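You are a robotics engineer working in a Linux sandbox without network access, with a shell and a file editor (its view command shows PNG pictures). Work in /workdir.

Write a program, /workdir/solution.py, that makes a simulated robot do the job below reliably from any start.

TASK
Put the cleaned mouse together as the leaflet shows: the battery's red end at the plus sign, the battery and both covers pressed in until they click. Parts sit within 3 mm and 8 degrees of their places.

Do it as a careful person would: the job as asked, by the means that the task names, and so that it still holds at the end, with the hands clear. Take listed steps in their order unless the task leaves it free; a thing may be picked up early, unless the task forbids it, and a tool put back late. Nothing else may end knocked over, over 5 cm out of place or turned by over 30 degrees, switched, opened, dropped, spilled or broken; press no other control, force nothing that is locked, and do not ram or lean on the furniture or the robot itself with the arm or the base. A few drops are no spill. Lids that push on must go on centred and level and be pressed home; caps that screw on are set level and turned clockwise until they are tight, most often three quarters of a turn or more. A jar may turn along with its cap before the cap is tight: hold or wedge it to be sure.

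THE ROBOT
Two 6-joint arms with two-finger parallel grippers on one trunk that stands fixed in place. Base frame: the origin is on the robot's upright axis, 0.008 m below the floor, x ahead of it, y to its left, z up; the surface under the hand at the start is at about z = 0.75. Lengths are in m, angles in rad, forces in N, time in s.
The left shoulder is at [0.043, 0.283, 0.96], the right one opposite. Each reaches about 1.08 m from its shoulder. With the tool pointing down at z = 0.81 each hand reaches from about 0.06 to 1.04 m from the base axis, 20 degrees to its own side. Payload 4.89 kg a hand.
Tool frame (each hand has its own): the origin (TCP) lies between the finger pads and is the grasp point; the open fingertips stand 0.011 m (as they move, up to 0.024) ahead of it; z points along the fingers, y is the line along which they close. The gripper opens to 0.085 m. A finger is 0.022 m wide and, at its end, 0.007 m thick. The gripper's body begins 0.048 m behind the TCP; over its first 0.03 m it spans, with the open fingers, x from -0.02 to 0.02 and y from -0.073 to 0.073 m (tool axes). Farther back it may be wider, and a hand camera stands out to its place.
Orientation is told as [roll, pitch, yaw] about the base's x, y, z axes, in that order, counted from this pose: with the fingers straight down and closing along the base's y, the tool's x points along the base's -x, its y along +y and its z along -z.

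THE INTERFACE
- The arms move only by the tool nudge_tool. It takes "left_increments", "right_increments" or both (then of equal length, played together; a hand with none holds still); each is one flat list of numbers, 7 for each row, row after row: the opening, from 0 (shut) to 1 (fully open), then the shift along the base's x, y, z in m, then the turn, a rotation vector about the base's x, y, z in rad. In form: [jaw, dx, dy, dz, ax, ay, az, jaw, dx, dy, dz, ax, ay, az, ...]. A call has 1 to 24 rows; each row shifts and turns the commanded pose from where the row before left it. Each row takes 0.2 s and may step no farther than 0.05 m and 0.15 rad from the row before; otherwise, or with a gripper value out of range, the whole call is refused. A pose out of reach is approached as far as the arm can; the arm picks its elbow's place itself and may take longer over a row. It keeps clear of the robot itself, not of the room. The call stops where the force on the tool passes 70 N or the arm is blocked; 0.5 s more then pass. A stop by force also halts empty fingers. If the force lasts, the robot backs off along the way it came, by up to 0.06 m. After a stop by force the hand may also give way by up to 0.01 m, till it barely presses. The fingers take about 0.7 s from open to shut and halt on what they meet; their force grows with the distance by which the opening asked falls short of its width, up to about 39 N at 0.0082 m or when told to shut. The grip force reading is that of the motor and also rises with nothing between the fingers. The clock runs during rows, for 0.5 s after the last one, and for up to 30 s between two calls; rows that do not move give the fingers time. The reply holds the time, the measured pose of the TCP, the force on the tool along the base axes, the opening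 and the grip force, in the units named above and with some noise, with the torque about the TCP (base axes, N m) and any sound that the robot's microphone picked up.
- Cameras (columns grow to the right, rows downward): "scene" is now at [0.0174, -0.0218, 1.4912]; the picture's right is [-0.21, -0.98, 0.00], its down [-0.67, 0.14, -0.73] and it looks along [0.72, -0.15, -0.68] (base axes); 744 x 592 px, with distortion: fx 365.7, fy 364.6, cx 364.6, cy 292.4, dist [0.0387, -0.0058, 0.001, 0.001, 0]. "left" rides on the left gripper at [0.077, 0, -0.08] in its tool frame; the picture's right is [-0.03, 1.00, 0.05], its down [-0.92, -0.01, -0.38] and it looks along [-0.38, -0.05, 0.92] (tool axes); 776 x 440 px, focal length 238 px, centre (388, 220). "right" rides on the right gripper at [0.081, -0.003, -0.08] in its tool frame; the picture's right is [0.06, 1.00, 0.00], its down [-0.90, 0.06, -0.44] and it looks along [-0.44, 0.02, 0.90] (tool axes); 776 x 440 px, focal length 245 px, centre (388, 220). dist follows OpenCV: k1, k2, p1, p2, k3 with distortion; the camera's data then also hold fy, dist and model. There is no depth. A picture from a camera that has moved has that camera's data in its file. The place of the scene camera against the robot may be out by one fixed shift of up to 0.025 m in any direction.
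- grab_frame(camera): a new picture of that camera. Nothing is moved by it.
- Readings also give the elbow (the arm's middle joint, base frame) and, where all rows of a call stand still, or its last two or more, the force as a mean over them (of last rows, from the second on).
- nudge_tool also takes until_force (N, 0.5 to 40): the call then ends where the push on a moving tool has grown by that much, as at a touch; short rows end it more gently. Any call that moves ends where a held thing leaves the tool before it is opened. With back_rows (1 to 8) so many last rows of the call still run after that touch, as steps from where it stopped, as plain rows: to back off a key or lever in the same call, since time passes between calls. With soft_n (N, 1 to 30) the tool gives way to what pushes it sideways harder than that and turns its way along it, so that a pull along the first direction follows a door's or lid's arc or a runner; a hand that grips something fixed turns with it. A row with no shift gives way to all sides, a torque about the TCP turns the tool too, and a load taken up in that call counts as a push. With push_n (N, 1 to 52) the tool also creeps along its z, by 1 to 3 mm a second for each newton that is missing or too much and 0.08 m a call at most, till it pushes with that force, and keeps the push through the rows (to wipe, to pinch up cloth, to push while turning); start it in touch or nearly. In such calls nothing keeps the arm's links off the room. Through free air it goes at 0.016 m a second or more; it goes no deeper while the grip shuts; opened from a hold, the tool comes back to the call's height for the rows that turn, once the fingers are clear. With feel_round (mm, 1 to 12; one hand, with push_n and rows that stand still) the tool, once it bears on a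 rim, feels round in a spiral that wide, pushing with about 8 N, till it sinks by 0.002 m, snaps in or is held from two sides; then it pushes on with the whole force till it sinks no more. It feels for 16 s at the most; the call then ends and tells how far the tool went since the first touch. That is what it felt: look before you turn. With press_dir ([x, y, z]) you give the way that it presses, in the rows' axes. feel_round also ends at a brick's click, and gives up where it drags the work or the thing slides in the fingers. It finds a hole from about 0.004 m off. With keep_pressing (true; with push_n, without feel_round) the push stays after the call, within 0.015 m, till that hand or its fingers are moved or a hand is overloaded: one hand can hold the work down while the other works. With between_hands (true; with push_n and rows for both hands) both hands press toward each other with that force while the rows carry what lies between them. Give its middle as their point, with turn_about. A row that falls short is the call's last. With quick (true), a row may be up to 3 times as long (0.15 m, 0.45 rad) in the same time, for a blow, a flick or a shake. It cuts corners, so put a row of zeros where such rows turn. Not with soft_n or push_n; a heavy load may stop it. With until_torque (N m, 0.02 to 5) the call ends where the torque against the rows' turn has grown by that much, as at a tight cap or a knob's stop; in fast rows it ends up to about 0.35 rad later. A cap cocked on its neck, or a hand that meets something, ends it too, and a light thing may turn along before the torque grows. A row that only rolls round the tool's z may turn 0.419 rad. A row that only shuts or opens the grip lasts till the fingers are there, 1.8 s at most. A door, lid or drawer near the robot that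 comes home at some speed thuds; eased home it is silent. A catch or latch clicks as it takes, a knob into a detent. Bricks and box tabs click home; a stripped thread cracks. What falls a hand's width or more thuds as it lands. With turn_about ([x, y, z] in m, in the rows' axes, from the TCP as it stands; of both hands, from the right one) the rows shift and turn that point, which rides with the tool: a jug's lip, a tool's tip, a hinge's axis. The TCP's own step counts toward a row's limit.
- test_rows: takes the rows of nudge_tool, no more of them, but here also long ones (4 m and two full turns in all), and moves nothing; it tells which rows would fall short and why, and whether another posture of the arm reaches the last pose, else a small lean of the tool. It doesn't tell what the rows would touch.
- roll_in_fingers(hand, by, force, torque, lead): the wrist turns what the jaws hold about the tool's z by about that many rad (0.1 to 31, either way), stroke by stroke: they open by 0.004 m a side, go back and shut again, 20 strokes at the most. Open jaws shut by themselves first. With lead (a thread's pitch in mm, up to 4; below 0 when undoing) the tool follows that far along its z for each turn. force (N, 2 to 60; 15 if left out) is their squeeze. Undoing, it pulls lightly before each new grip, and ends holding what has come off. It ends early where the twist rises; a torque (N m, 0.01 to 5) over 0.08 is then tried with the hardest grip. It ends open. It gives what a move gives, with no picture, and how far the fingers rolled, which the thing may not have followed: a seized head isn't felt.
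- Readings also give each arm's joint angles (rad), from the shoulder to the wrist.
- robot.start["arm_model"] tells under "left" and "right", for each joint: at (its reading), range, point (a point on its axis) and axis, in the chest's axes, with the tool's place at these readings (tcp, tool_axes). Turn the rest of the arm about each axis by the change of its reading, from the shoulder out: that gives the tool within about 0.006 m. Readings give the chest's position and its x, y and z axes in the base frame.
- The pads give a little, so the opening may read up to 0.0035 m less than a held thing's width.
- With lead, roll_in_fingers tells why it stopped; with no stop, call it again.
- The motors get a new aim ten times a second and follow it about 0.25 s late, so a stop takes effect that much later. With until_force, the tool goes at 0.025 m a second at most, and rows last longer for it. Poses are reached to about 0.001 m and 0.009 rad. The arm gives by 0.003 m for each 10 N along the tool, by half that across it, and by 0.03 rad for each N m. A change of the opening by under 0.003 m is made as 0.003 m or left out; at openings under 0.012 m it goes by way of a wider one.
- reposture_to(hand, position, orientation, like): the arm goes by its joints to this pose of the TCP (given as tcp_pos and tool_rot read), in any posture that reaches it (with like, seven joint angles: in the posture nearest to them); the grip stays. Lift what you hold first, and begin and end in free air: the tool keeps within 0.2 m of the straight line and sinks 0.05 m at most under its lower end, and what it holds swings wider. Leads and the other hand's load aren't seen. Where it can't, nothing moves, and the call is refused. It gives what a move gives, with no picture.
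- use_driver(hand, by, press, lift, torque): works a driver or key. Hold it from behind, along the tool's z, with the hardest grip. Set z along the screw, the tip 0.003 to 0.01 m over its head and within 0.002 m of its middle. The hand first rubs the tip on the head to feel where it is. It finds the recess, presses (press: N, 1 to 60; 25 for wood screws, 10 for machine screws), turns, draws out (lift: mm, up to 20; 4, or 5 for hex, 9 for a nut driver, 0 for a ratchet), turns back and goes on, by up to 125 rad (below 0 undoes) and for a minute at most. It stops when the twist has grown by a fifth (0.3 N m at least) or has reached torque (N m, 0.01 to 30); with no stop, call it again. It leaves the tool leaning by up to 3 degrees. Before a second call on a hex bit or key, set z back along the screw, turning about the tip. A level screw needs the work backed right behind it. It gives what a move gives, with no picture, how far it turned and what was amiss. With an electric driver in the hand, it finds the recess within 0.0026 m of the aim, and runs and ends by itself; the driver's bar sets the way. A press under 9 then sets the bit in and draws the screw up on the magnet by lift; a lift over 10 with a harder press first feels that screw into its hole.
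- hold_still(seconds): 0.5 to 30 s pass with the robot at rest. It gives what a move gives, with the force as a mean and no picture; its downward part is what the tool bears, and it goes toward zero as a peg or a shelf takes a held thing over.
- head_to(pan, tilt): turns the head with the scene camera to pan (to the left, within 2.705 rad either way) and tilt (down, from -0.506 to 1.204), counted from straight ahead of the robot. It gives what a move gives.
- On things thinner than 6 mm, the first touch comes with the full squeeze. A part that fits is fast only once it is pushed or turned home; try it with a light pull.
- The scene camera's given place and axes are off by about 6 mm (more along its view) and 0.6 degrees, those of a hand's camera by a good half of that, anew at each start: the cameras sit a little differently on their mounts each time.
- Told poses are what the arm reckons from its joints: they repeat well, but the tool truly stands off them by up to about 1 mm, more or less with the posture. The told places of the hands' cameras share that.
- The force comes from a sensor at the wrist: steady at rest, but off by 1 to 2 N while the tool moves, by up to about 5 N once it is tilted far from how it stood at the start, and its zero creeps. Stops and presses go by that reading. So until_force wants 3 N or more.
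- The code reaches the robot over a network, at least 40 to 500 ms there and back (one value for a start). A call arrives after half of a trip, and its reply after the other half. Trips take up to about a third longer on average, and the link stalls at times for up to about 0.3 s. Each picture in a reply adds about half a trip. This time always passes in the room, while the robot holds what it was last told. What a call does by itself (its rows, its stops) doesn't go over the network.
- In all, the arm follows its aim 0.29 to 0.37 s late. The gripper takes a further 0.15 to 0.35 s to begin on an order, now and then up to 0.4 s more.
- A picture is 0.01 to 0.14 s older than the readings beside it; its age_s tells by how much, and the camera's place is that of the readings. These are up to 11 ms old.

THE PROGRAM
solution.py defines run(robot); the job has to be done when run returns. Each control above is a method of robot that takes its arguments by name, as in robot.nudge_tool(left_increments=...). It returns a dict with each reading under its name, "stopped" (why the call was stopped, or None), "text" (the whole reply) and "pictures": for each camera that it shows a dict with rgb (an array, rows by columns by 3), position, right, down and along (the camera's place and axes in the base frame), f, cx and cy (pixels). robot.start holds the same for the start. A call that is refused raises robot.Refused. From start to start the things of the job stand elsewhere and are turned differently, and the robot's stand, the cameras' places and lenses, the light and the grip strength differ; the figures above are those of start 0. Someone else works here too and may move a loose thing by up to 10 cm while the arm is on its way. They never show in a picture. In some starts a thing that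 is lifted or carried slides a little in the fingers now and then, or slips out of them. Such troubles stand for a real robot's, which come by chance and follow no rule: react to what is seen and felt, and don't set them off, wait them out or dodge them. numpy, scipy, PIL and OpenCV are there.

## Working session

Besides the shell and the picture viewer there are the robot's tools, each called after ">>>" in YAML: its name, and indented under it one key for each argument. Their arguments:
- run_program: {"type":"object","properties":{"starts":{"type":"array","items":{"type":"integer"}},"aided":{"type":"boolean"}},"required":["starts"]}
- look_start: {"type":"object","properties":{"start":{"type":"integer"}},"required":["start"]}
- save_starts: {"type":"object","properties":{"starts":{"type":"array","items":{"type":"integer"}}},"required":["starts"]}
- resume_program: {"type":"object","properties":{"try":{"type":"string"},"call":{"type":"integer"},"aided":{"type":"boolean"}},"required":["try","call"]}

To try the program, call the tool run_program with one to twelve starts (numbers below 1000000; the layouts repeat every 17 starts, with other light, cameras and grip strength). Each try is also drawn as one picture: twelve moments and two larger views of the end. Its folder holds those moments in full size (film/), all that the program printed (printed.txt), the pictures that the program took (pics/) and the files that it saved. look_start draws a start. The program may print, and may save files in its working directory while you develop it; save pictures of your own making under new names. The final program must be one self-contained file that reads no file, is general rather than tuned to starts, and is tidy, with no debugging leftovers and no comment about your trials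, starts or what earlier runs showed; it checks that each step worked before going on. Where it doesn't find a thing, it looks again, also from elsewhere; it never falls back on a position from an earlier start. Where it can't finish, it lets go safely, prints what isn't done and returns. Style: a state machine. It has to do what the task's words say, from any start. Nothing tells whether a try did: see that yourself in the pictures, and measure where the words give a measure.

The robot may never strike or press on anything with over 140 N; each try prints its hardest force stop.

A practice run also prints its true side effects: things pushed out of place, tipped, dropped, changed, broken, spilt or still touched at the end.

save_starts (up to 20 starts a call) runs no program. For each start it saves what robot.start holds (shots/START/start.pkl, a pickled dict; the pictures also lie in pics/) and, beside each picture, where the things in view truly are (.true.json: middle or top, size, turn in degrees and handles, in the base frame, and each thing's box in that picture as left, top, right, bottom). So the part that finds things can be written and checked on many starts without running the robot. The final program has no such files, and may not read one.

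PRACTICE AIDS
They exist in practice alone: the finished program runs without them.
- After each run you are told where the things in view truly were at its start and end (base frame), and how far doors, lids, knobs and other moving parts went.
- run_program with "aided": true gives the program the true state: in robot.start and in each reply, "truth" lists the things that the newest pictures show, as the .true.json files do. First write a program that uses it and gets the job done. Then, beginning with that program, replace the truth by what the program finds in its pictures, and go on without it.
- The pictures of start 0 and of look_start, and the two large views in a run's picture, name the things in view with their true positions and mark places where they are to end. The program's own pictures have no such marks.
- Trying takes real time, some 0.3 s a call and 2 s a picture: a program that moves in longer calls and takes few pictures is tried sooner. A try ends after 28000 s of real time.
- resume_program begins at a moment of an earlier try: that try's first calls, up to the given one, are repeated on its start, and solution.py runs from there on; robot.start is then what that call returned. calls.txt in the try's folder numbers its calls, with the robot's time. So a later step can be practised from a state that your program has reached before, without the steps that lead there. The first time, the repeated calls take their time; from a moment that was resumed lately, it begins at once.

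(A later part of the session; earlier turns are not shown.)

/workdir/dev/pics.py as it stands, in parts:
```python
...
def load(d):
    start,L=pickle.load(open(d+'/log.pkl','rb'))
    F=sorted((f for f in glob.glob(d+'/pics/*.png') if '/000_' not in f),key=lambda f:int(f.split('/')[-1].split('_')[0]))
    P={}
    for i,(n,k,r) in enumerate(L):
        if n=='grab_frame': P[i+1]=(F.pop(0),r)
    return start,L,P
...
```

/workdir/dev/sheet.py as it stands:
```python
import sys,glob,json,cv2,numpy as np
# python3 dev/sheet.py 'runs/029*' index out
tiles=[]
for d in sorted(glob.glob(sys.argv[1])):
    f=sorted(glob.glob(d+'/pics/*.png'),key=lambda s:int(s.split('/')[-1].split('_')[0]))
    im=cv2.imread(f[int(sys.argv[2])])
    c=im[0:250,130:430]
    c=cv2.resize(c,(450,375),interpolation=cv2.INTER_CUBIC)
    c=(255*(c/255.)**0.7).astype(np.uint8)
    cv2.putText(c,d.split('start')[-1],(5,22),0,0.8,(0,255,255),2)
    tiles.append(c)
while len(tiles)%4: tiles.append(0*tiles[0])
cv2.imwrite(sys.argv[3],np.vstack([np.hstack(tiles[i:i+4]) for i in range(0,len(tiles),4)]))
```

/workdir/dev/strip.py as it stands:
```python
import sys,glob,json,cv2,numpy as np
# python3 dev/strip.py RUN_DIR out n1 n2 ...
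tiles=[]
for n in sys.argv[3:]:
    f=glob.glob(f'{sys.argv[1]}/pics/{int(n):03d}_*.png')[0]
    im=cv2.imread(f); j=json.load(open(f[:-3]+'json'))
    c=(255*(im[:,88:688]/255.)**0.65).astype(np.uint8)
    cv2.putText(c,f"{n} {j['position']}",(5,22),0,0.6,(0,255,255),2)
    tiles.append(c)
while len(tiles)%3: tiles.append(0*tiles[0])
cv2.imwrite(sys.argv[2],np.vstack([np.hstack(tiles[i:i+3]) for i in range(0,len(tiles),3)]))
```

View /workdir/view/s210d.png

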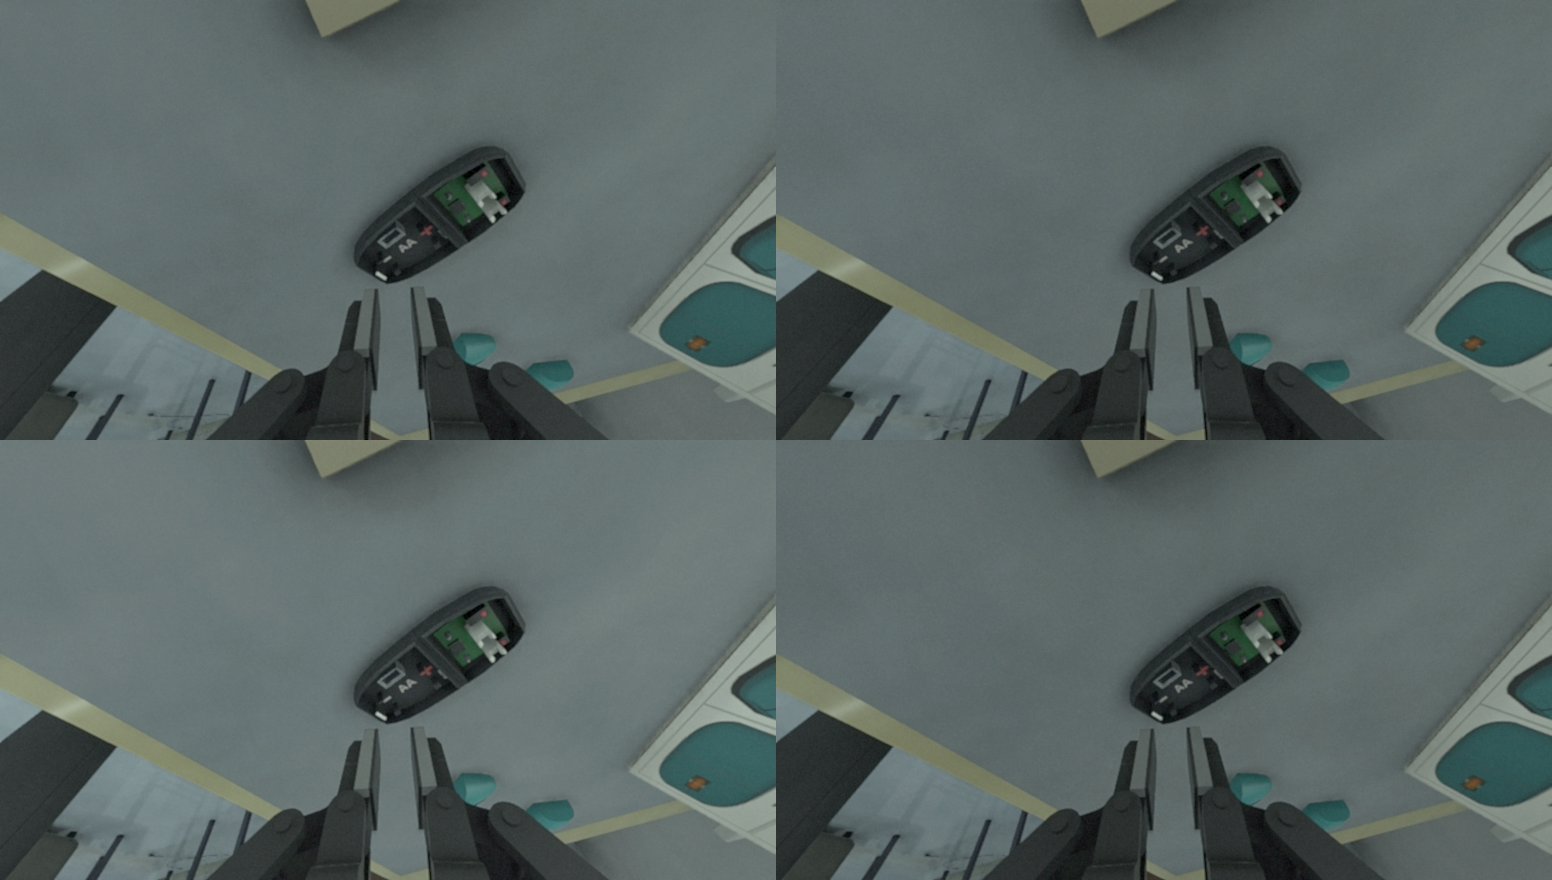

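View /workdir/view/s210c.png

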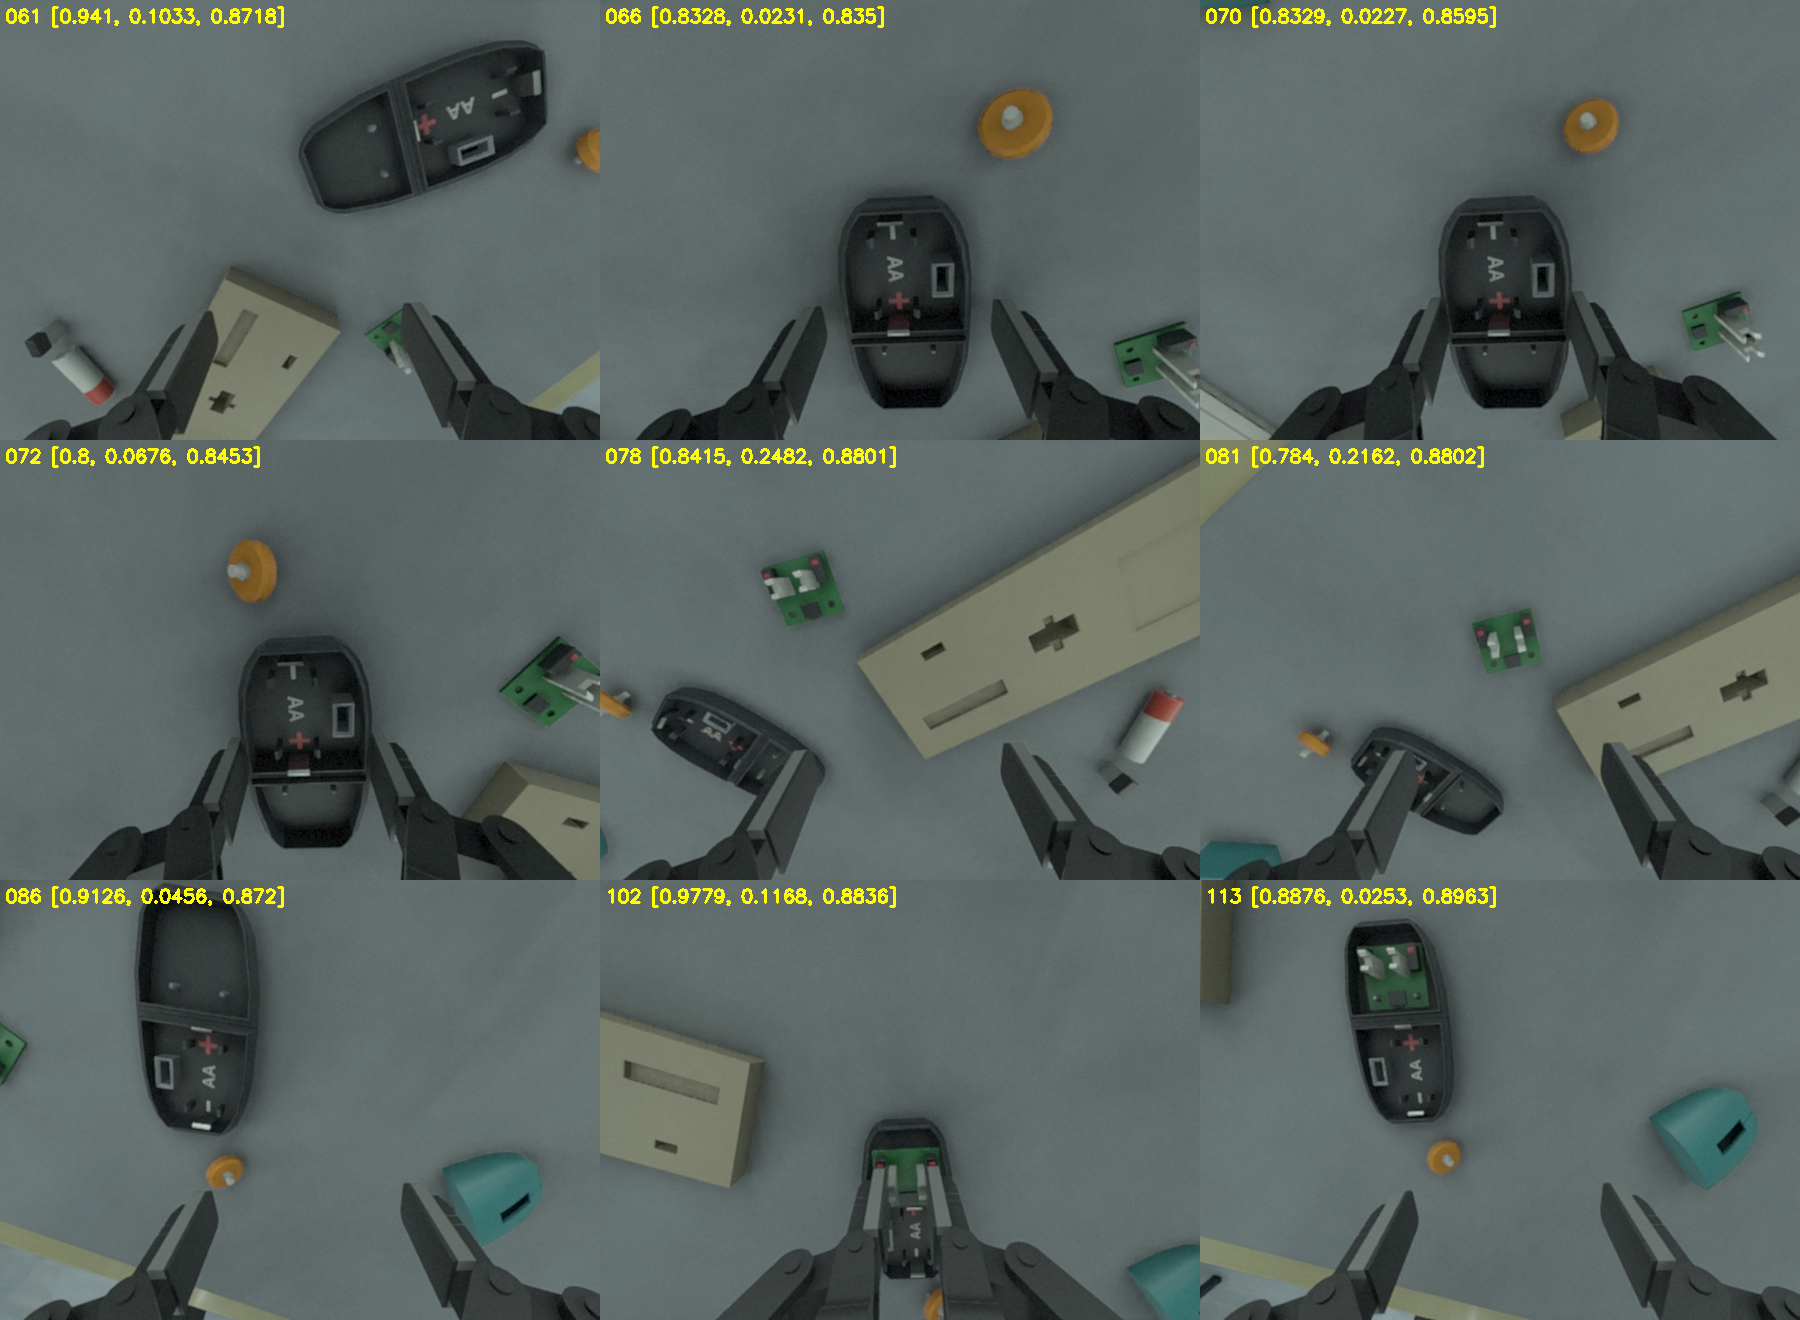

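>>> run_program:
  starts: [218,219,220,221,222,223,224,225,226,227,228,229]

```text
start 218: the program ran to its end; ended at 759 s after 358 calls; force stops 0; side effects: none; picture: runs/032_start218/film.png
truly, at the start (base frame, m): mouse base middle [0.849, -0.157, 0.742], turned -73.0 degrees; circuit board middle [0.823, 0.126, 0.746], turned 85.0 degrees; scroll wheel middle [0.846, -0.031, 0.746], turned 44.0 degrees; mouse receiver middle [0.955, 0.271, 0.745], turned 13.0 degrees; mouse battery middle [1.017, 0.067, 0.742], turned -63.0 degrees; button cover middle [0.928, -0.511, 0.749], turned 8.0 degrees; palm cover middle [0.862, -0.281, 0.749], turned -42.0 degrees
truly, at the end (base frame, m): mouse base middle [0.851, -0.155, 0.742], turned -73.0 degrees; circuit board middle [0.859, -0.184, 0.749], turned -74.0 degrees; scroll wheel middle [0.86, -0.188, 0.757], turned -72.0 degrees; mouse receiver middle [0.86, -0.127, 0.748], turned -73.0 degrees; mouse battery middle [0.84, -0.132, 0.745], turned -74.0 degrees; button cover middle [0.86, -0.186, 0.759], turned -74.0 degrees; palm cover middle [0.843, -0.129, 0.759], turned -73.0 degrees
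The mouse is put together.

start 219: the program ran to its end; ended at 754 s after 385 calls; force stops 0; side effects: none; picture: runs/032_start219/film.png
truly, at the start (base frame, m): mouse base middle [0.729, 0.046, 0.74], turned 83.0 degrees; circuit board middle [0.697, 0.187, 0.743], turned 33.0 degrees; scroll wheel middle [0.827, 0.056, 0.744], turned 89.0 degrees; mouse receiver middle [0.714, 0.385, 0.743], turned 107.0 degrees; mouse battery middle [0.929, 0.101, 0.74], turned 113.0 degrees; button cover middle [0.797, -0.075, 0.746], turned 80.0 degrees; palm cover middle [0.898, -0.165, 0.747], turned 94.0 degrees
truly, at the end (base frame, m): mouse base middle [0.727, 0.045, 0.74], turned 82.0 degrees; circuit board middle [0.732, 0.076, 0.747], turned 82.0 degrees; scroll wheel middle [0.733, 0.08, 0.755], turned 82.0 degrees; mouse receiver middle [0.707, 0.023, 0.746], turned 83.0 degrees; mouse battery middle [0.728, 0.019, 0.743], turned 82.0 degrees; button cover middle [0.732, 0.078, 0.757], turned 82.0 degrees; palm cover middle [0.724, 0.017, 0.758], turned 82.0 degrees
The mouse is put together.

start 220: the program ran to its end; ended at 600 s after 319 calls; force stops 0; side effects: none; picture: runs/032_start220/film.png
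truly, at the start (base frame, m): mouse base middle [0.725, -0.091, 0.759], turned 92.0 degrees; circuit board middle [0.972, 0.254, 0.762], turned 167.0 degrees; scroll wheel middle [0.875, -0.119, 0.763], turned -77.0 degrees; mouse receiver middle [0.727, 0.16, 0.762], turned 164.0 degrees; mouse battery middle [0.873, -0.026, 0.758], turned -102.0 degrees; button cover middle [0.685, -0.425, 0.765], turned -173.0 degrees; palm cover middle [0.793, -0.239, 0.766], turned -55.0 degrees; parts rest middle [0.919, 0.155, 0.759], turned -69.0 degrees
truly, at the end (base frame, m): mouse base middle [0.724, -0.094, 0.759], turned 90.0 degrees; circuit board middle [0.725, -0.062, 0.765], turned 90.0 degrees; button cover middle [0.724, -0.06, 0.776], turned 90.0 degrees; palm cover middle [0.724, -0.122, 0.776], turned 90.0 degrees
The mouse is put together.

start 221: the program ran to its end; ended at 526 s after 276 calls; force stops 0; side effects: none; picture: runs/032_start221/film.png
truly, at the start (base frame, m): mouse base middle [0.816, -0.137, 0.757], turned 177.0 degrees; circuit board middle [0.758, 0.026, 0.76], turned -76.0 degrees; scroll wheel middle [0.942, -0.043, 0.76], turned -153.0 degrees; mouse receiver middle [0.761, -0.094, 0.76], turned -150.0 degrees; mouse battery middle [0.796, -0.053, 0.757], turned -36.0 degrees; button cover middle [0.856, -0.326, 0.763], turned -161.0 degrees; palm cover middle [0.675, -0.269, 0.763], turned 112.0 degrees; parts rest middle [0.814, 0.154, 0.757], turned -42.0 degrees
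truly, at the end (base frame, m): mouse base middle [0.817, -0.138, 0.757], turned 178.0 degrees; circuit board middle [0.788, -0.137, 0.763], turned 178.0 degrees; scroll wheel middle [0.784, -0.137, 0.77], turned 177.0 degrees; button cover middle [0.787, -0.136, 0.772], turned 177.0 degrees; palm cover middle [0.842, -0.139, 0.773], turned 178.0 degrees
The mouse is put together.

start 222: the program ran to its end; ended at 665 s after 339 calls; force stops 0; side effects: none; picture: runs/032_start222/film.png
truly, at the start (base frame, m): mouse base middle [0.876, 0.162, 0.742], turned 31.0 degrees; circuit board middle [0.735, 0.556, 0.745], turned 137.0 degrees; scroll wheel middle [0.644, 0.385, 0.745], turned 14.0 degrees; mouse receiver middle [0.954, 0.447, 0.745], turned -9.0 degrees; mouse battery middle [0.785, 0.288, 0.741], turned 68.0 degrees; button cover middle [0.845, -0.105, 0.748], turned 109.0 degrees; palm cover middle [0.731, -0.083, 0.748], turned 162.0 degrees; parts rest middle [0.759, 0.391, 0.742], turned 74.0 degrees
truly, at the end (base frame, m): mouse base middle [0.876, 0.161, 0.742], turned 31.0 degrees; circuit board middle [0.901, 0.177, 0.748], turned 32.0 degrees; scroll wheel middle [0.905, 0.18, 0.756], turned 32.0 degrees; button cover middle [0.903, 0.178, 0.758], turned 31.0 degrees; palm cover middle [0.853, 0.148, 0.758], turned 31.0 degrees; parts rest middle [0.759, 0.391, 0.742], turned 74.0 degrees
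The mouse is put together.

start 223: the program ran to its end; ended at 763 s after 392 calls; force stops 0; side effects: none; picture: runs/032_start223/film.png
truly, at the start (base frame, m): mouse base middle [0.859, -0.245, 0.752], turned -172.0 degrees; circuit board middle [0.933, 0.088, 0.756], turned 133.0 degrees; scroll wheel middle [0.88, -0.08, 0.756], turned -20.0 degrees; mouse receiver middle [0.745, -0.123, 0.755], turned -137.0 degrees; mouse battery middle [0.901, -0.152, 0.752], turned -57.0 degrees; button cover middle [0.923, -0.531, 0.759], turned -17.0 degrees; palm cover middle [0.757, -0.38, 0.759], turned -85.0 degrees; parts rest middle [0.831, 0.111, 0.753], turned -102.0 degrees
truly, at the end (base frame, m): mouse base middle [0.8, -0.214, 0.752], turned -172.0 degrees; circuit board middle [0.771, -0.218, 0.759], turned -171.0 degrees; scroll wheel middle [0.767, -0.218, 0.767], turned -169.0 degrees; button cover middle [0.768, -0.218, 0.769], turned -172.0 degrees; palm cover middle [0.826, -0.21, 0.769], turned -172.0 degrees
The mouse is put together.

start 224: the program ran to its end; ended at 649 s after 368 calls; force stops 0; side effects: none; picture: runs/032_start224/film.png
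truly, at the start (base frame, m): mouse base middle [0.74, 0.116, 0.745], turned 41.0 degrees; circuit board middle [0.743, 0.449, 0.763], turned -25.0 degrees; scroll wheel middle [0.859, 0.141, 0.749], turned -43.0 degrees; mouse receiver middle [0.894, 0.086, 0.748], turned -132.0 degrees; mouse battery middle [0.737, 0.307, 0.757], turned -123.0 degrees; button cover middle [0.774, -0.093, 0.752], turned -133.0 degrees; palm cover middle [0.982, -0.234, 0.752], turned 94.0 degrees; parts rest middle [0.748, 0.371, 0.746], turned -46.0 degrees
truly, at the end (base frame, m): mouse base middle [0.741, 0.116, 0.745], turned 40.0 degrees; circuit board middle [0.765, 0.137, 0.752], turned 41.0 degrees; scroll wheel middle [0.768, 0.14, 0.76], turned 41.0 degrees; mouse receiver middle [0.711, 0.113, 0.752], turned -140.0 degrees; mouse battery middle [0.724, 0.096, 0.748], turned 40.0 degrees; button cover middle [0.767, 0.138, 0.763], turned 40.0 degrees; palm cover middle [0.72, 0.098, 0.763], turned 41.0 degrees; parts rest middle [0.748, 0.371, 0.746], turned -46.0 degrees
The mouse is put together.

start 225: the program ran to its end; ended at 784 s after 372 calls; force stops 0; side effects: none; picture: runs/032_start225/film.png
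truly, at the start (base frame, m): mouse base middle [0.9, -0.166, 0.742], turned 161.0 degrees; circuit board middle [0.745, 0.218, 0.746], turned -122.0 degrees; scroll wheel middle [0.699, -0.096, 0.746], turned 55.0 degrees; mouse receiver middle [0.865, 0.214, 0.745], turned -134.0 degrees; mouse battery middle [0.733, 0.017, 0.759], turned 35.0 degrees; button cover middle [0.934, -0.347, 0.749], turned 48.0 degrees; palm cover middle [0.669, -0.223, 0.749], turned -130.0 degrees; parts rest middle [0.751, 0.061, 0.743], turned -71.0 degrees
truly, at the end (base frame, m): mouse base middle [0.808, -0.148, 0.742], turned 161.0 degrees; circuit board middle [0.777, -0.138, 0.749], turned 161.0 degrees; scroll wheel middle [0.773, -0.136, 0.757], turned -19.0 degrees; mouse receiver middle [0.826, -0.172, 0.749], turned 161.0 degrees; mouse battery middle [0.834, -0.152, 0.745], turned 161.0 degrees; button cover middle [0.775, -0.137, 0.759], turned 162.0 degrees; palm cover middle [0.834, -0.157, 0.76], turned 161.0 degrees
The mouse is put together.

start 226: the program ran to its end; ended at 997 s after 423 calls; force stops 0; side effects: none; picture: runs/032_start226/film.png
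truly, at the start (base frame, m): mouse base middle [0.675, -0.018, 0.746], turned -68.0 degrees; circuit board middle [0.897, 0.263, 0.75], turned 52.0 degrees; scroll wheel middle [0.805, -0.015, 0.75], turned -15.0 degrees; mouse receiver middle [0.711, 0.076, 0.749], turned -26.0 degrees; mouse battery middle [0.89, -0.043, 0.746], turned -120.0 degrees; button cover middle [0.808, -0.289, 0.752], turned 17.0 degrees; palm cover middle [0.752, -0.106, 0.753], turned 43.0 degrees; parts rest middle [0.796, 0.173, 0.747], turned -71.0 degrees
truly, at the end (base frame, m): mouse base middle [0.676, -0.017, 0.746], turned -68.0 degrees; circuit board middle [0.686, -0.044, 0.752], turned -68.0 degrees; scroll wheel middle [0.688, -0.047, 0.76], turned -68.0 degrees; mouse battery middle [0.664, 0.002, 0.749], turned -68.0 degrees; button cover middle [0.687, -0.045, 0.761], turned -68.0 degrees; palm cover middle [0.667, 0.005, 0.762], turned -68.0 degrees
The mouse is put together.

start 227: the program ran to its end; ended at 622 s after 336 calls; force stops 0; side effects: none; picture: runs/032_start227/film.png
truly, at the start (base frame, m): mouse base middle [0.891, 0.082, 0.743], turned 48.0 degrees; circuit board middle [0.819, 0.196, 0.746], turned 161.0 degrees; scroll wheel middle [0.755, 0.101, 0.747], turned 170.0 degrees; mouse receiver middle [1.038, 0.298, 0.746], turned -65.0 degrees; mouse battery middle [1.01, 0.331, 0.743], turned 137.0 degrees; button cover middle [0.869, -0.118, 0.749], turned -38.0 degrees; palm cover middle [0.95, -0.282, 0.75], turned 60.0 degrees
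truly, at the end (base frame, m): mouse base middle [0.833, 0.073, 0.743], turned 48.0 degrees; circuit board middle [0.853, 0.095, 0.749], turned 47.0 degrees; scroll wheel middle [0.856, 0.098, 0.757], turned -135.0 degrees; mouse receiver middle [0.806, 0.066, 0.749], turned -132.0 degrees; mouse battery middle [0.82, 0.053, 0.746], turned 48.0 degrees; button cover middle [0.855, 0.097, 0.759], turned 48.0 degrees; palm cover middle [0.816, 0.054, 0.76], turned 48.0 degrees
The mouse is put together.

start 228: the program ran to its end; ended at 719 s after 331 calls; force stops 0; side effects: none; picture: runs/032_start228/film.png
truly, at the start (base frame, m): mouse base middle [0.746, -0.079, 0.747], turned 147.0 degrees; circuit board middle [0.693, 0.216, 0.768], turned 109.0 degrees; scroll wheel middle [0.77, 0.028, 0.751], turned -67.0 degrees; mouse receiver middle [0.743, 0.094, 0.75], turned 167.0 degrees; mouse battery middle [0.916, 0.114, 0.747], turned -24.0 degrees; button cover middle [0.908, -0.309, 0.754], turned 57.0 degrees; palm cover middle [0.818, -0.205, 0.754], turned -90.0 degrees; parts rest middle [0.656, 0.252, 0.748], turned -98.0 degrees
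truly, at the end (base frame, m): mouse base middle [0.749, -0.079, 0.747], turned 147.0 degrees; circuit board middle [0.722, -0.061, 0.754], turned 147.0 degrees; scroll wheel middle [0.718, -0.059, 0.762], turned -33.0 degrees; mouse receiver middle [0.761, -0.107, 0.753], turned 147.0 degrees; mouse battery middle [0.773, -0.089, 0.75], turned 147.0 degrees; button cover middle [0.72, -0.06, 0.764], turned 147.0 degrees; palm cover middle [0.773, -0.094, 0.765], turned 147.0 degrees
The mouse is put together.

start 229: the program ran to its end; ended at 632 s after 311 calls; force stops 0; side effects: none; picture: runs/032_start229/film.png
truly, at the start (base frame, m): mouse base middle [0.758, -0.169, 0.745], turned -173.0 degrees; circuit board middle [0.934, 0.124, 0.764], turned -160.0 degrees; scroll wheel middle [0.701, 0.137, 0.749], turned 59.0 degrees; mouse battery middle [0.904, -0.08, 0.745], turned -161.0 degrees; button cover middle [0.814, -0.501, 0.751], turned 57.0 degrees; palm cover middle [0.861, -0.281, 0.752], turned -137.0 degrees
truly, at the end (base frame, m): mouse base middle [0.763, -0.17, 0.745], turned -173.0 degrees; circuit board middle [0.735, -0.173, 0.751], turned -173.0 degrees; scroll wheel middle [0.731, -0.173, 0.759], turned -173.0 degrees; mouse receiver middle [0.787, -0.182, 0.751], turned 4.0 degrees; mouse battery middle [0.786, -0.163, 0.748], turned -173.0 degrees; button cover middle [0.732, -0.173, 0.761], turned -174.0 degrees; palm cover middle [0.788, -0.167, 0.761], turned -173.0 degrees
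The mouse is put together.
```

```bash
cd /workdir && python3 dev/sheet.py 'runs/032*' -12 view/sheet032.png && python3 dev/sheet.py 'runs/030*' -12 view/sheet030.png && python3 - <<'EOF'
import numpy as np
N=dict(board=(29,0,6),wheel=(33,0,14),recv=(-22,14,6),batt=(-23,-4,3),btn=(31,0,16),palm=(-25,0,17))
R={218:dict(base=(851,-155,742,-73),board=(859,-184,749,-74),wheel=(860,-188,757,-72),recv=(860,-127,748,-73),batt=(840,-132,745,-74),btn=(860,-186,759,-74),palm=(843,-129,759,-73)),
219:dict(base=(727,45,740,82),board=(732,76,747,82),wheel=(733,80,755,82),recv=(707,23,746,83),batt=(728,19,743,82),btn=(732,78,757,82),palm=(724,17,758,82)),
220:dict(base=(724,-94,759,90),board=(725,-62,765,90),btn=(724,-60,776,90),palm=(724,-122,776,90)),
221:dict(base=(817,-138,757,178),board=(788,-137,763,178),wheel=(784,-137,770,177),btn=(787,-136,772,177),palm=(842,-139,773,178)),
222:dict(base=(876,161,742,31),board=(901,177,748,32),wheel=(905,180,756,32),btn=(903,178,758,31),palm=(853,148,758,31)),
223:dict(base=(800,-214,752,-172),board=(771,-218,759,-171),wheel=(767,-218,767,-169),btn=(768,-218,769,-172),palm=(826,-210,769,-172)),
224:dict(base=(741,116,745,40),board=(765,137,752,41),wheel=(768,140,760,41),recv=(711,113,752,-140),batt=(724,96,748,40),btn=(767,138,763,40),palm=(720,98,763,41)),
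225:dict(base=(808,-148,742,161),board=(777,-138,749,161),wheel=(773,-136,757,-19),recv=(826,-172,749,161),batt=(834,-152,745,161),btn=(775,-137,759,162),palm=(834,-157,760,161)),
226:dict(base=(676,-17,746,-68),board=(686,-44,752,-68),wheel=(688,-47,760,-68),batt=(664,2,749,-68),btn=(687,-45,761,-68),palm=(667,5,762,-68)),
227:dict(base=(833,73,743,48),board=(853,95,749,47),wheel=(856,98,757,-135),recv=(806,66,749,-132),batt=(820,53,746,48),btn=(855,97,759,48),palm=(816,54,760,48)),
228:dict(base=(749,-79,747,147),board=(722,-61,754,147),wheel=(718,-59,762,-33),recv=(761,-107,753,147),batt=(773,-89,750,147),btn=(720,-60,764,147),palm=(773,-94,765,147)),
229:dict(base=(763,-170,745,-173),board=(735,-173,751,-173),wheel=(731,-173,759,-173),recv=(787,-182,751,4),batt=(786,-163,748,-173),btn=(732,-173,761,-174),palm=(788,-167,761,-173))}
for s,r in R.items():
    b=np.array(r.pop('base'),float); a=np.radians(b[3]); M=np.array([[np.cos(a),np.sin(a),0],[-np.sin(a),np.cos(a),0],[0,0,1]])
    loc={k:M@(np.array(v[:3])-b[:3]) for k,v in r.items()}
    sc=sum(loc[k]@N[k] for k in r)/sum(np.dot(N[k],N[k]) for k in r)
    per=lambda k:180 if k in('wheel','recv') else 360
    print(s,'scale %.2f'%sc,'worst mm %.1f'%max(np.linalg.norm(loc[k]-sc*np.array(N[k])) for k in r),'worst deg',max(abs((r[k][3]-b[3]+per(k)/2)%per(k)-per(k)/2) for k in r))
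EOF
python3 - <<'EOF'
import glob,json,cv2,numpy as np
tiles=[]
for d in sorted(glob.glob('/workdir/runs/029*')+glob.glob('/workdir/runs/030*')+glob.glob('/workdir/runs/032*')):
    f=sorted((x for x in glob.glob(d+'/pics/*.png') if '/000_' not in x),key=lambda s:int(s.split('/')[-1].split('_')[0]))
    J=[json.load(open(x[:-3]+'json')) for x in f]
    P=np.array([j['position'] for j in J]); A=np.array([j['right']+j['along'] for j in J])
    calls=[l.split()[3][0] for l in open(d+'/calls.txt')]; G=[i for i,c in enumerate(calls) if c=='g']
    out=[];picks=0
    for i in range(1,len(f)-3):
        if abs(np.linalg.norm(P[i]-P[i-1])-0.03)<0.003 and P[i][2]<P[i-1][2] and np.abs(A[i]-A[i-1]).max()<0.02:
            lifted=np.linalg.norm(P[i+1]-P[i]-[0,0,0.025])<0.003
            picks+=1
            k=i+1 if lifted else i
            if lifted and G[k+1]-G[k]==1: k+=1
            if G[k+1]-G[k]>=4 and G[k+2]-G[k+1]>1:
                out.append((f[k][-13:],G[k+1]-G[k]-1))
                t=np.hstack([cv2.resize(cv2.imread(f[m])[60:420,208:568],(200,200),interpolation=cv2.INTER_AREA) for m in (k,k+1)])
                t=(255*(t/255.)**0.7).astype(np.uint8); cv2.putText(t,d[-3:],(3,16),0,0.55,(0,255,255),2); t[:,-3:]=255; tiles.append(t)
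    print(d[-3:],'picks',picks,out)
while len(tiles)%4: tiles.append(0*tiles[0])
cv2.imwrite('/workdir/view/slipsheet.png',np.vstack([np.hstack(tiles[i:i+4]) for i in range(0,len(tiles),4)]))
EOF
```

```text
218 scale 1.06 worst mm 2.1 worst deg 1.0
219 scale 1.09 worst mm 1.6 worst deg 1.0
220 scale 1.09 worst mm 1.7 worst deg 0.0
221 scale 0.98 worst mm 1.3 worst deg 1.0
222 scale 1.03 worst mm 1.8 worst deg 1.0
223 scale 1.03 worst mm 1.1 worst deg 3.0
224 scale 1.11 worst mm 1.6 worst deg 1.0
225 scale 1.12 worst mm 1.3 worst deg 1.0
226 scale 0.97 worst mm 1.1 worst deg 0.0
227 scale 1.03 worst mm 1.1 worst deg 3.0
228 scale 1.12 worst mm 1.7 worst deg 0.0
229 scale 1.00 worst mm 1.2 worst deg 3.0
194 picks 6 []
195 picks 6 []
196 picks 7 []
197 picks 8 []
198 picks 6 []
199 picks 7 [('/100_left.png', 4)]
200 picks 6 []
201 picks 7 []
202 picks 6 []
203 picks 6 []
204 picks 6 [('215_right.png', 3)]
205 picks 8 []
206 picks 7 []
207 picks 7 []
208 picks 8 []
209 picks 6 []
210 picks 3 []
211 picks 8 [('/240_left.png', 3)]
212 picks 6 []
213 picks 7 []
214 picks 8 []
215 picks 6 []
216 picks 7 []
217 picks 9 [('158_right.png', 4), ('229_right.png', 3)]
218 picks 7 []
219 picks 9 [('/203_left.png', 3), ('/256_left.png', 3)]
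220 picks 6 []
221 picks 6 [('204_right.png', 3)]
222 picks 8 []
223 picks 10 [('140_right.png', 3), ('164_right.png', 3), ('312_right.png', 3)]
224 picks 7 []
225 picks 9 [('182_right.png', 4), ('365_right.png', 3)]
226 picks 11 [('/117_left.png', 3), ('359_right.png', 3)]
227 picks 7 []
228 picks 7 []
229 picks 6 []
```

View /workdir/view/sheet032.png

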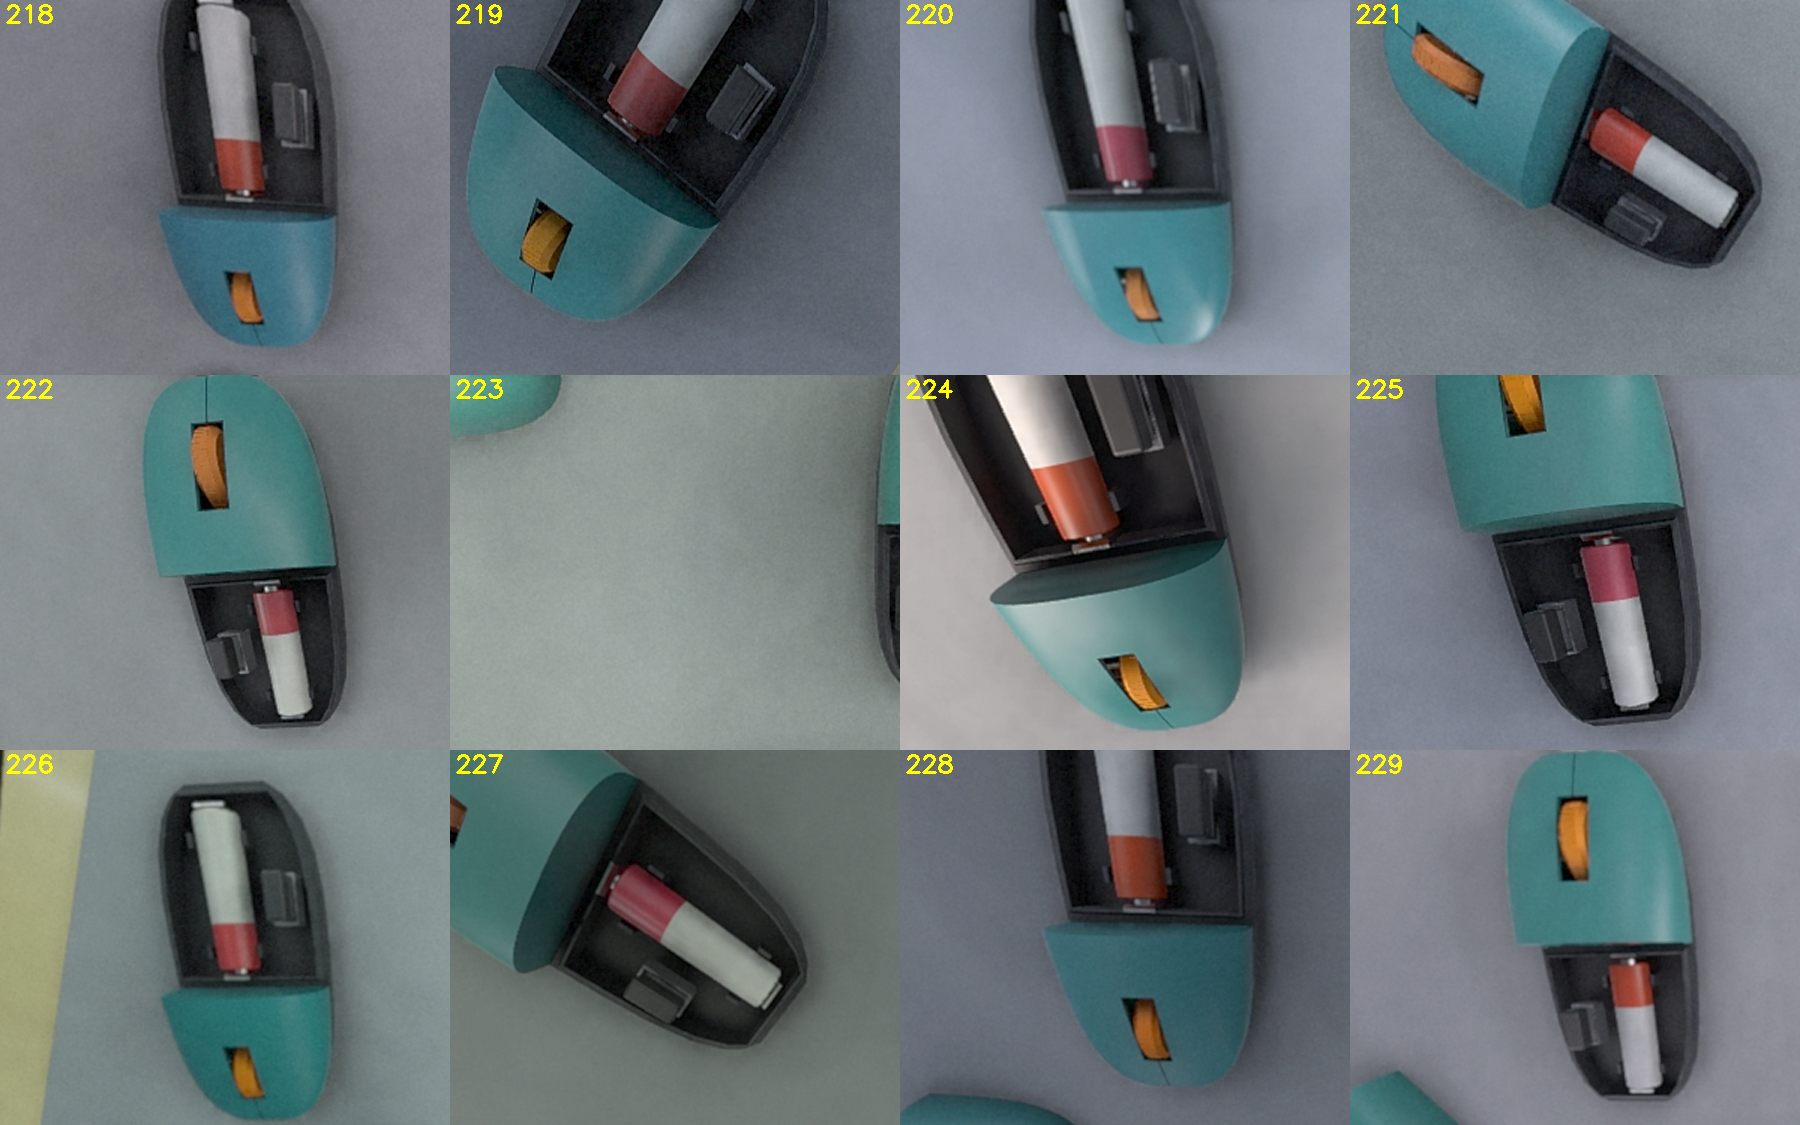

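View /workdir/view/sheet030.png

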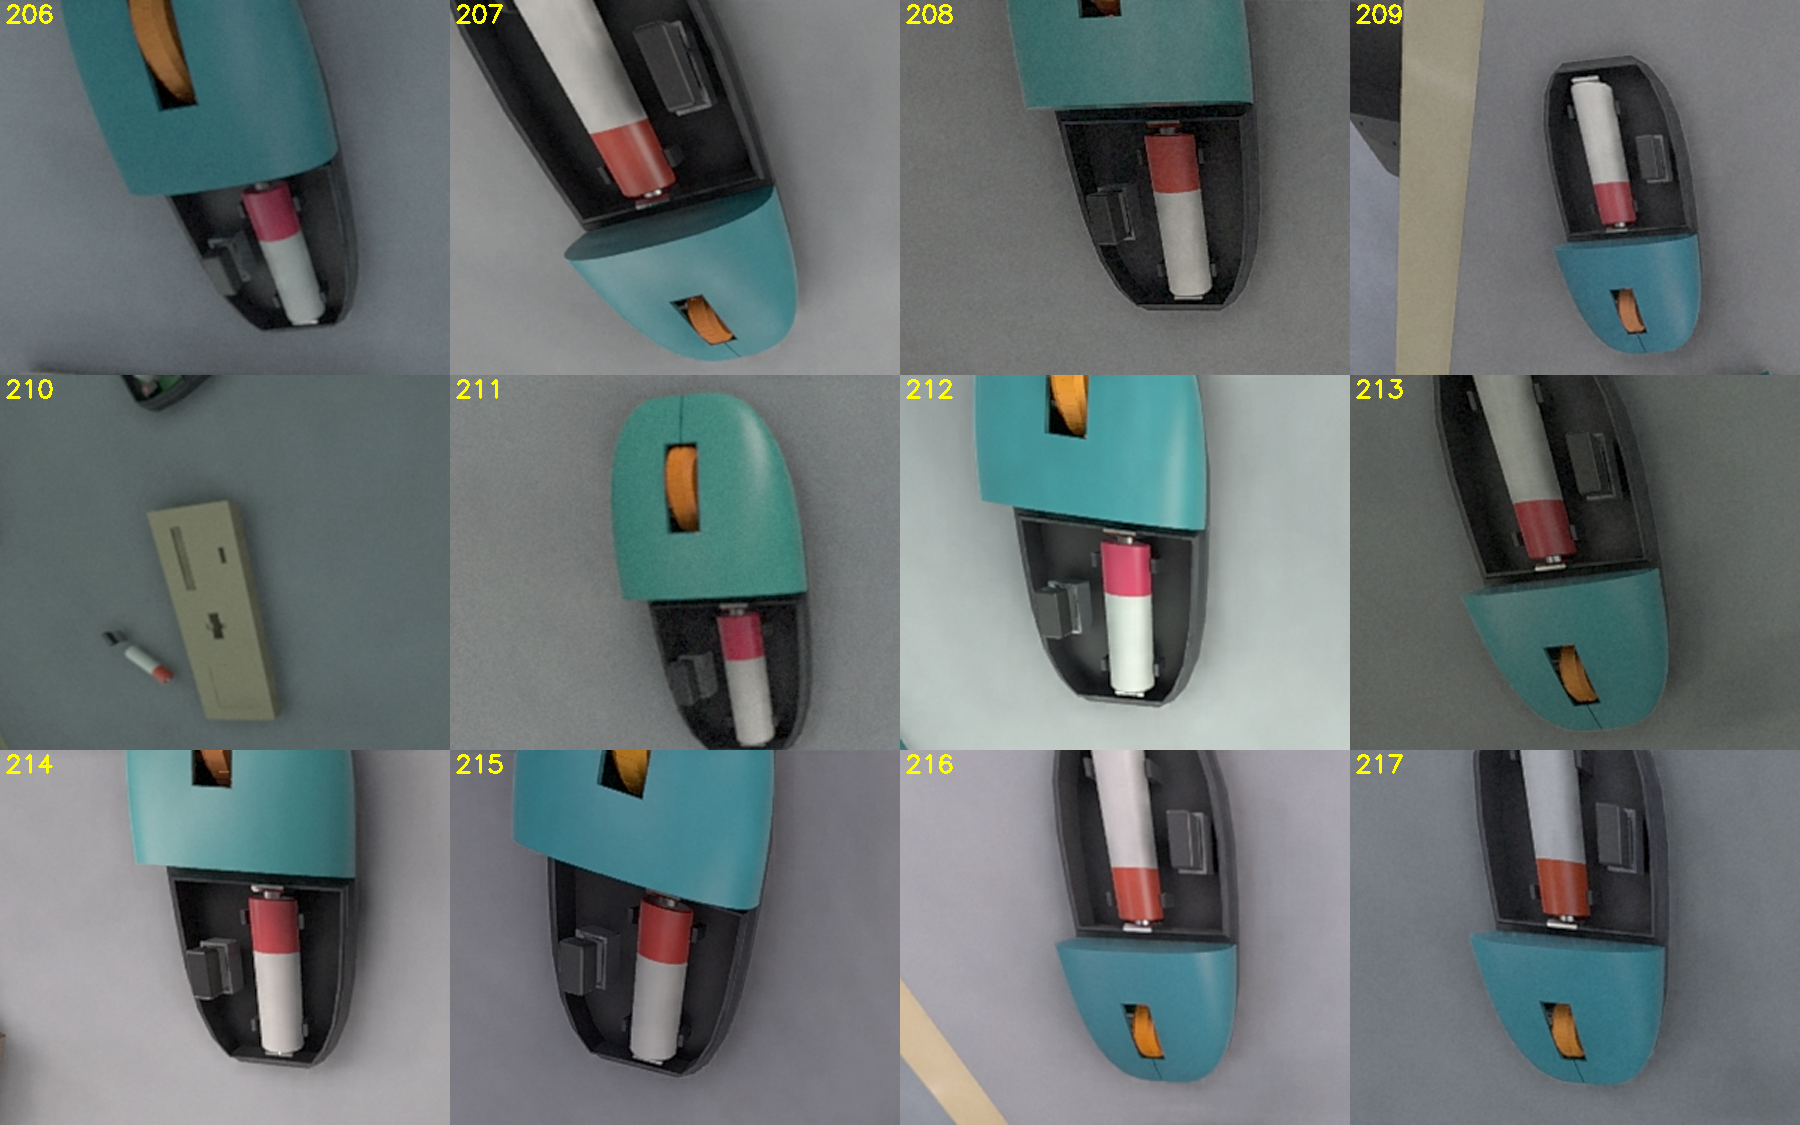

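View /workdir/view/slipsheet.png

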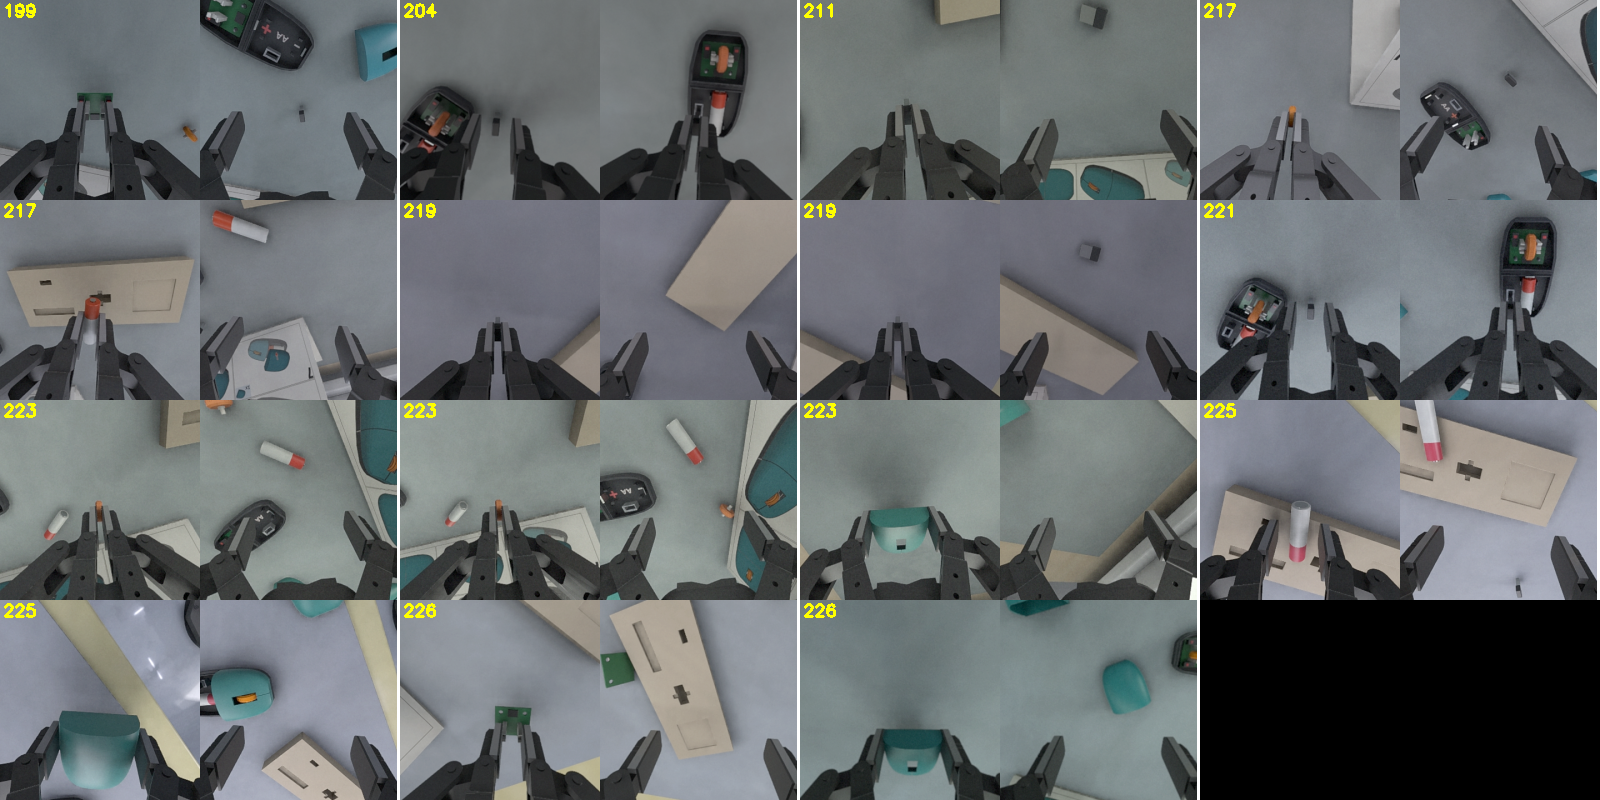

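```bash
cd /workdir && python3 dev/strip.py runs/032_start223 view/s223.png $(ls runs/032_start223/pics | grep png | tail -18 | cut -c1-3 | sed -n '2p;5p;8p;9p;14p;17p') && md5sum solution.py runs/029_start194/solution.py runs/032_start229/solution.py && head -20 solution.py && tail -4 solution.py && grep -n -i "start [0-9]\|trial\|debug\|todo\|earlier run" solution.py
```

```text
bf2b559dd97e6432b0904ea3231983cc  solution.py
bf2b559dd97e6432b0904ea3231983cc  runs/029_start194/solution.py
bf2b559dd97e6432b0904ea3231983cc  runs/032_start229/solution.py
"""Puts the wireless mouse together: board, wheel, battery, receiver, button cover, palm cover.

Every thing has a small 3D model. The models are fitted to the hand cameras' pictures to find
the things, to see how a part sits in the fingers, and to check each part in its seat.
"""
import collections
import copy
import enum
import functools
import itertools
import re
import typing

import cv2
import numpy as np
from scipy import ndimage
from scipy.spatial import ConvexHull
from scipy.spatial.transform import Rotation

MM = 0.001


def run(robot):
    Job(robot).run()
```

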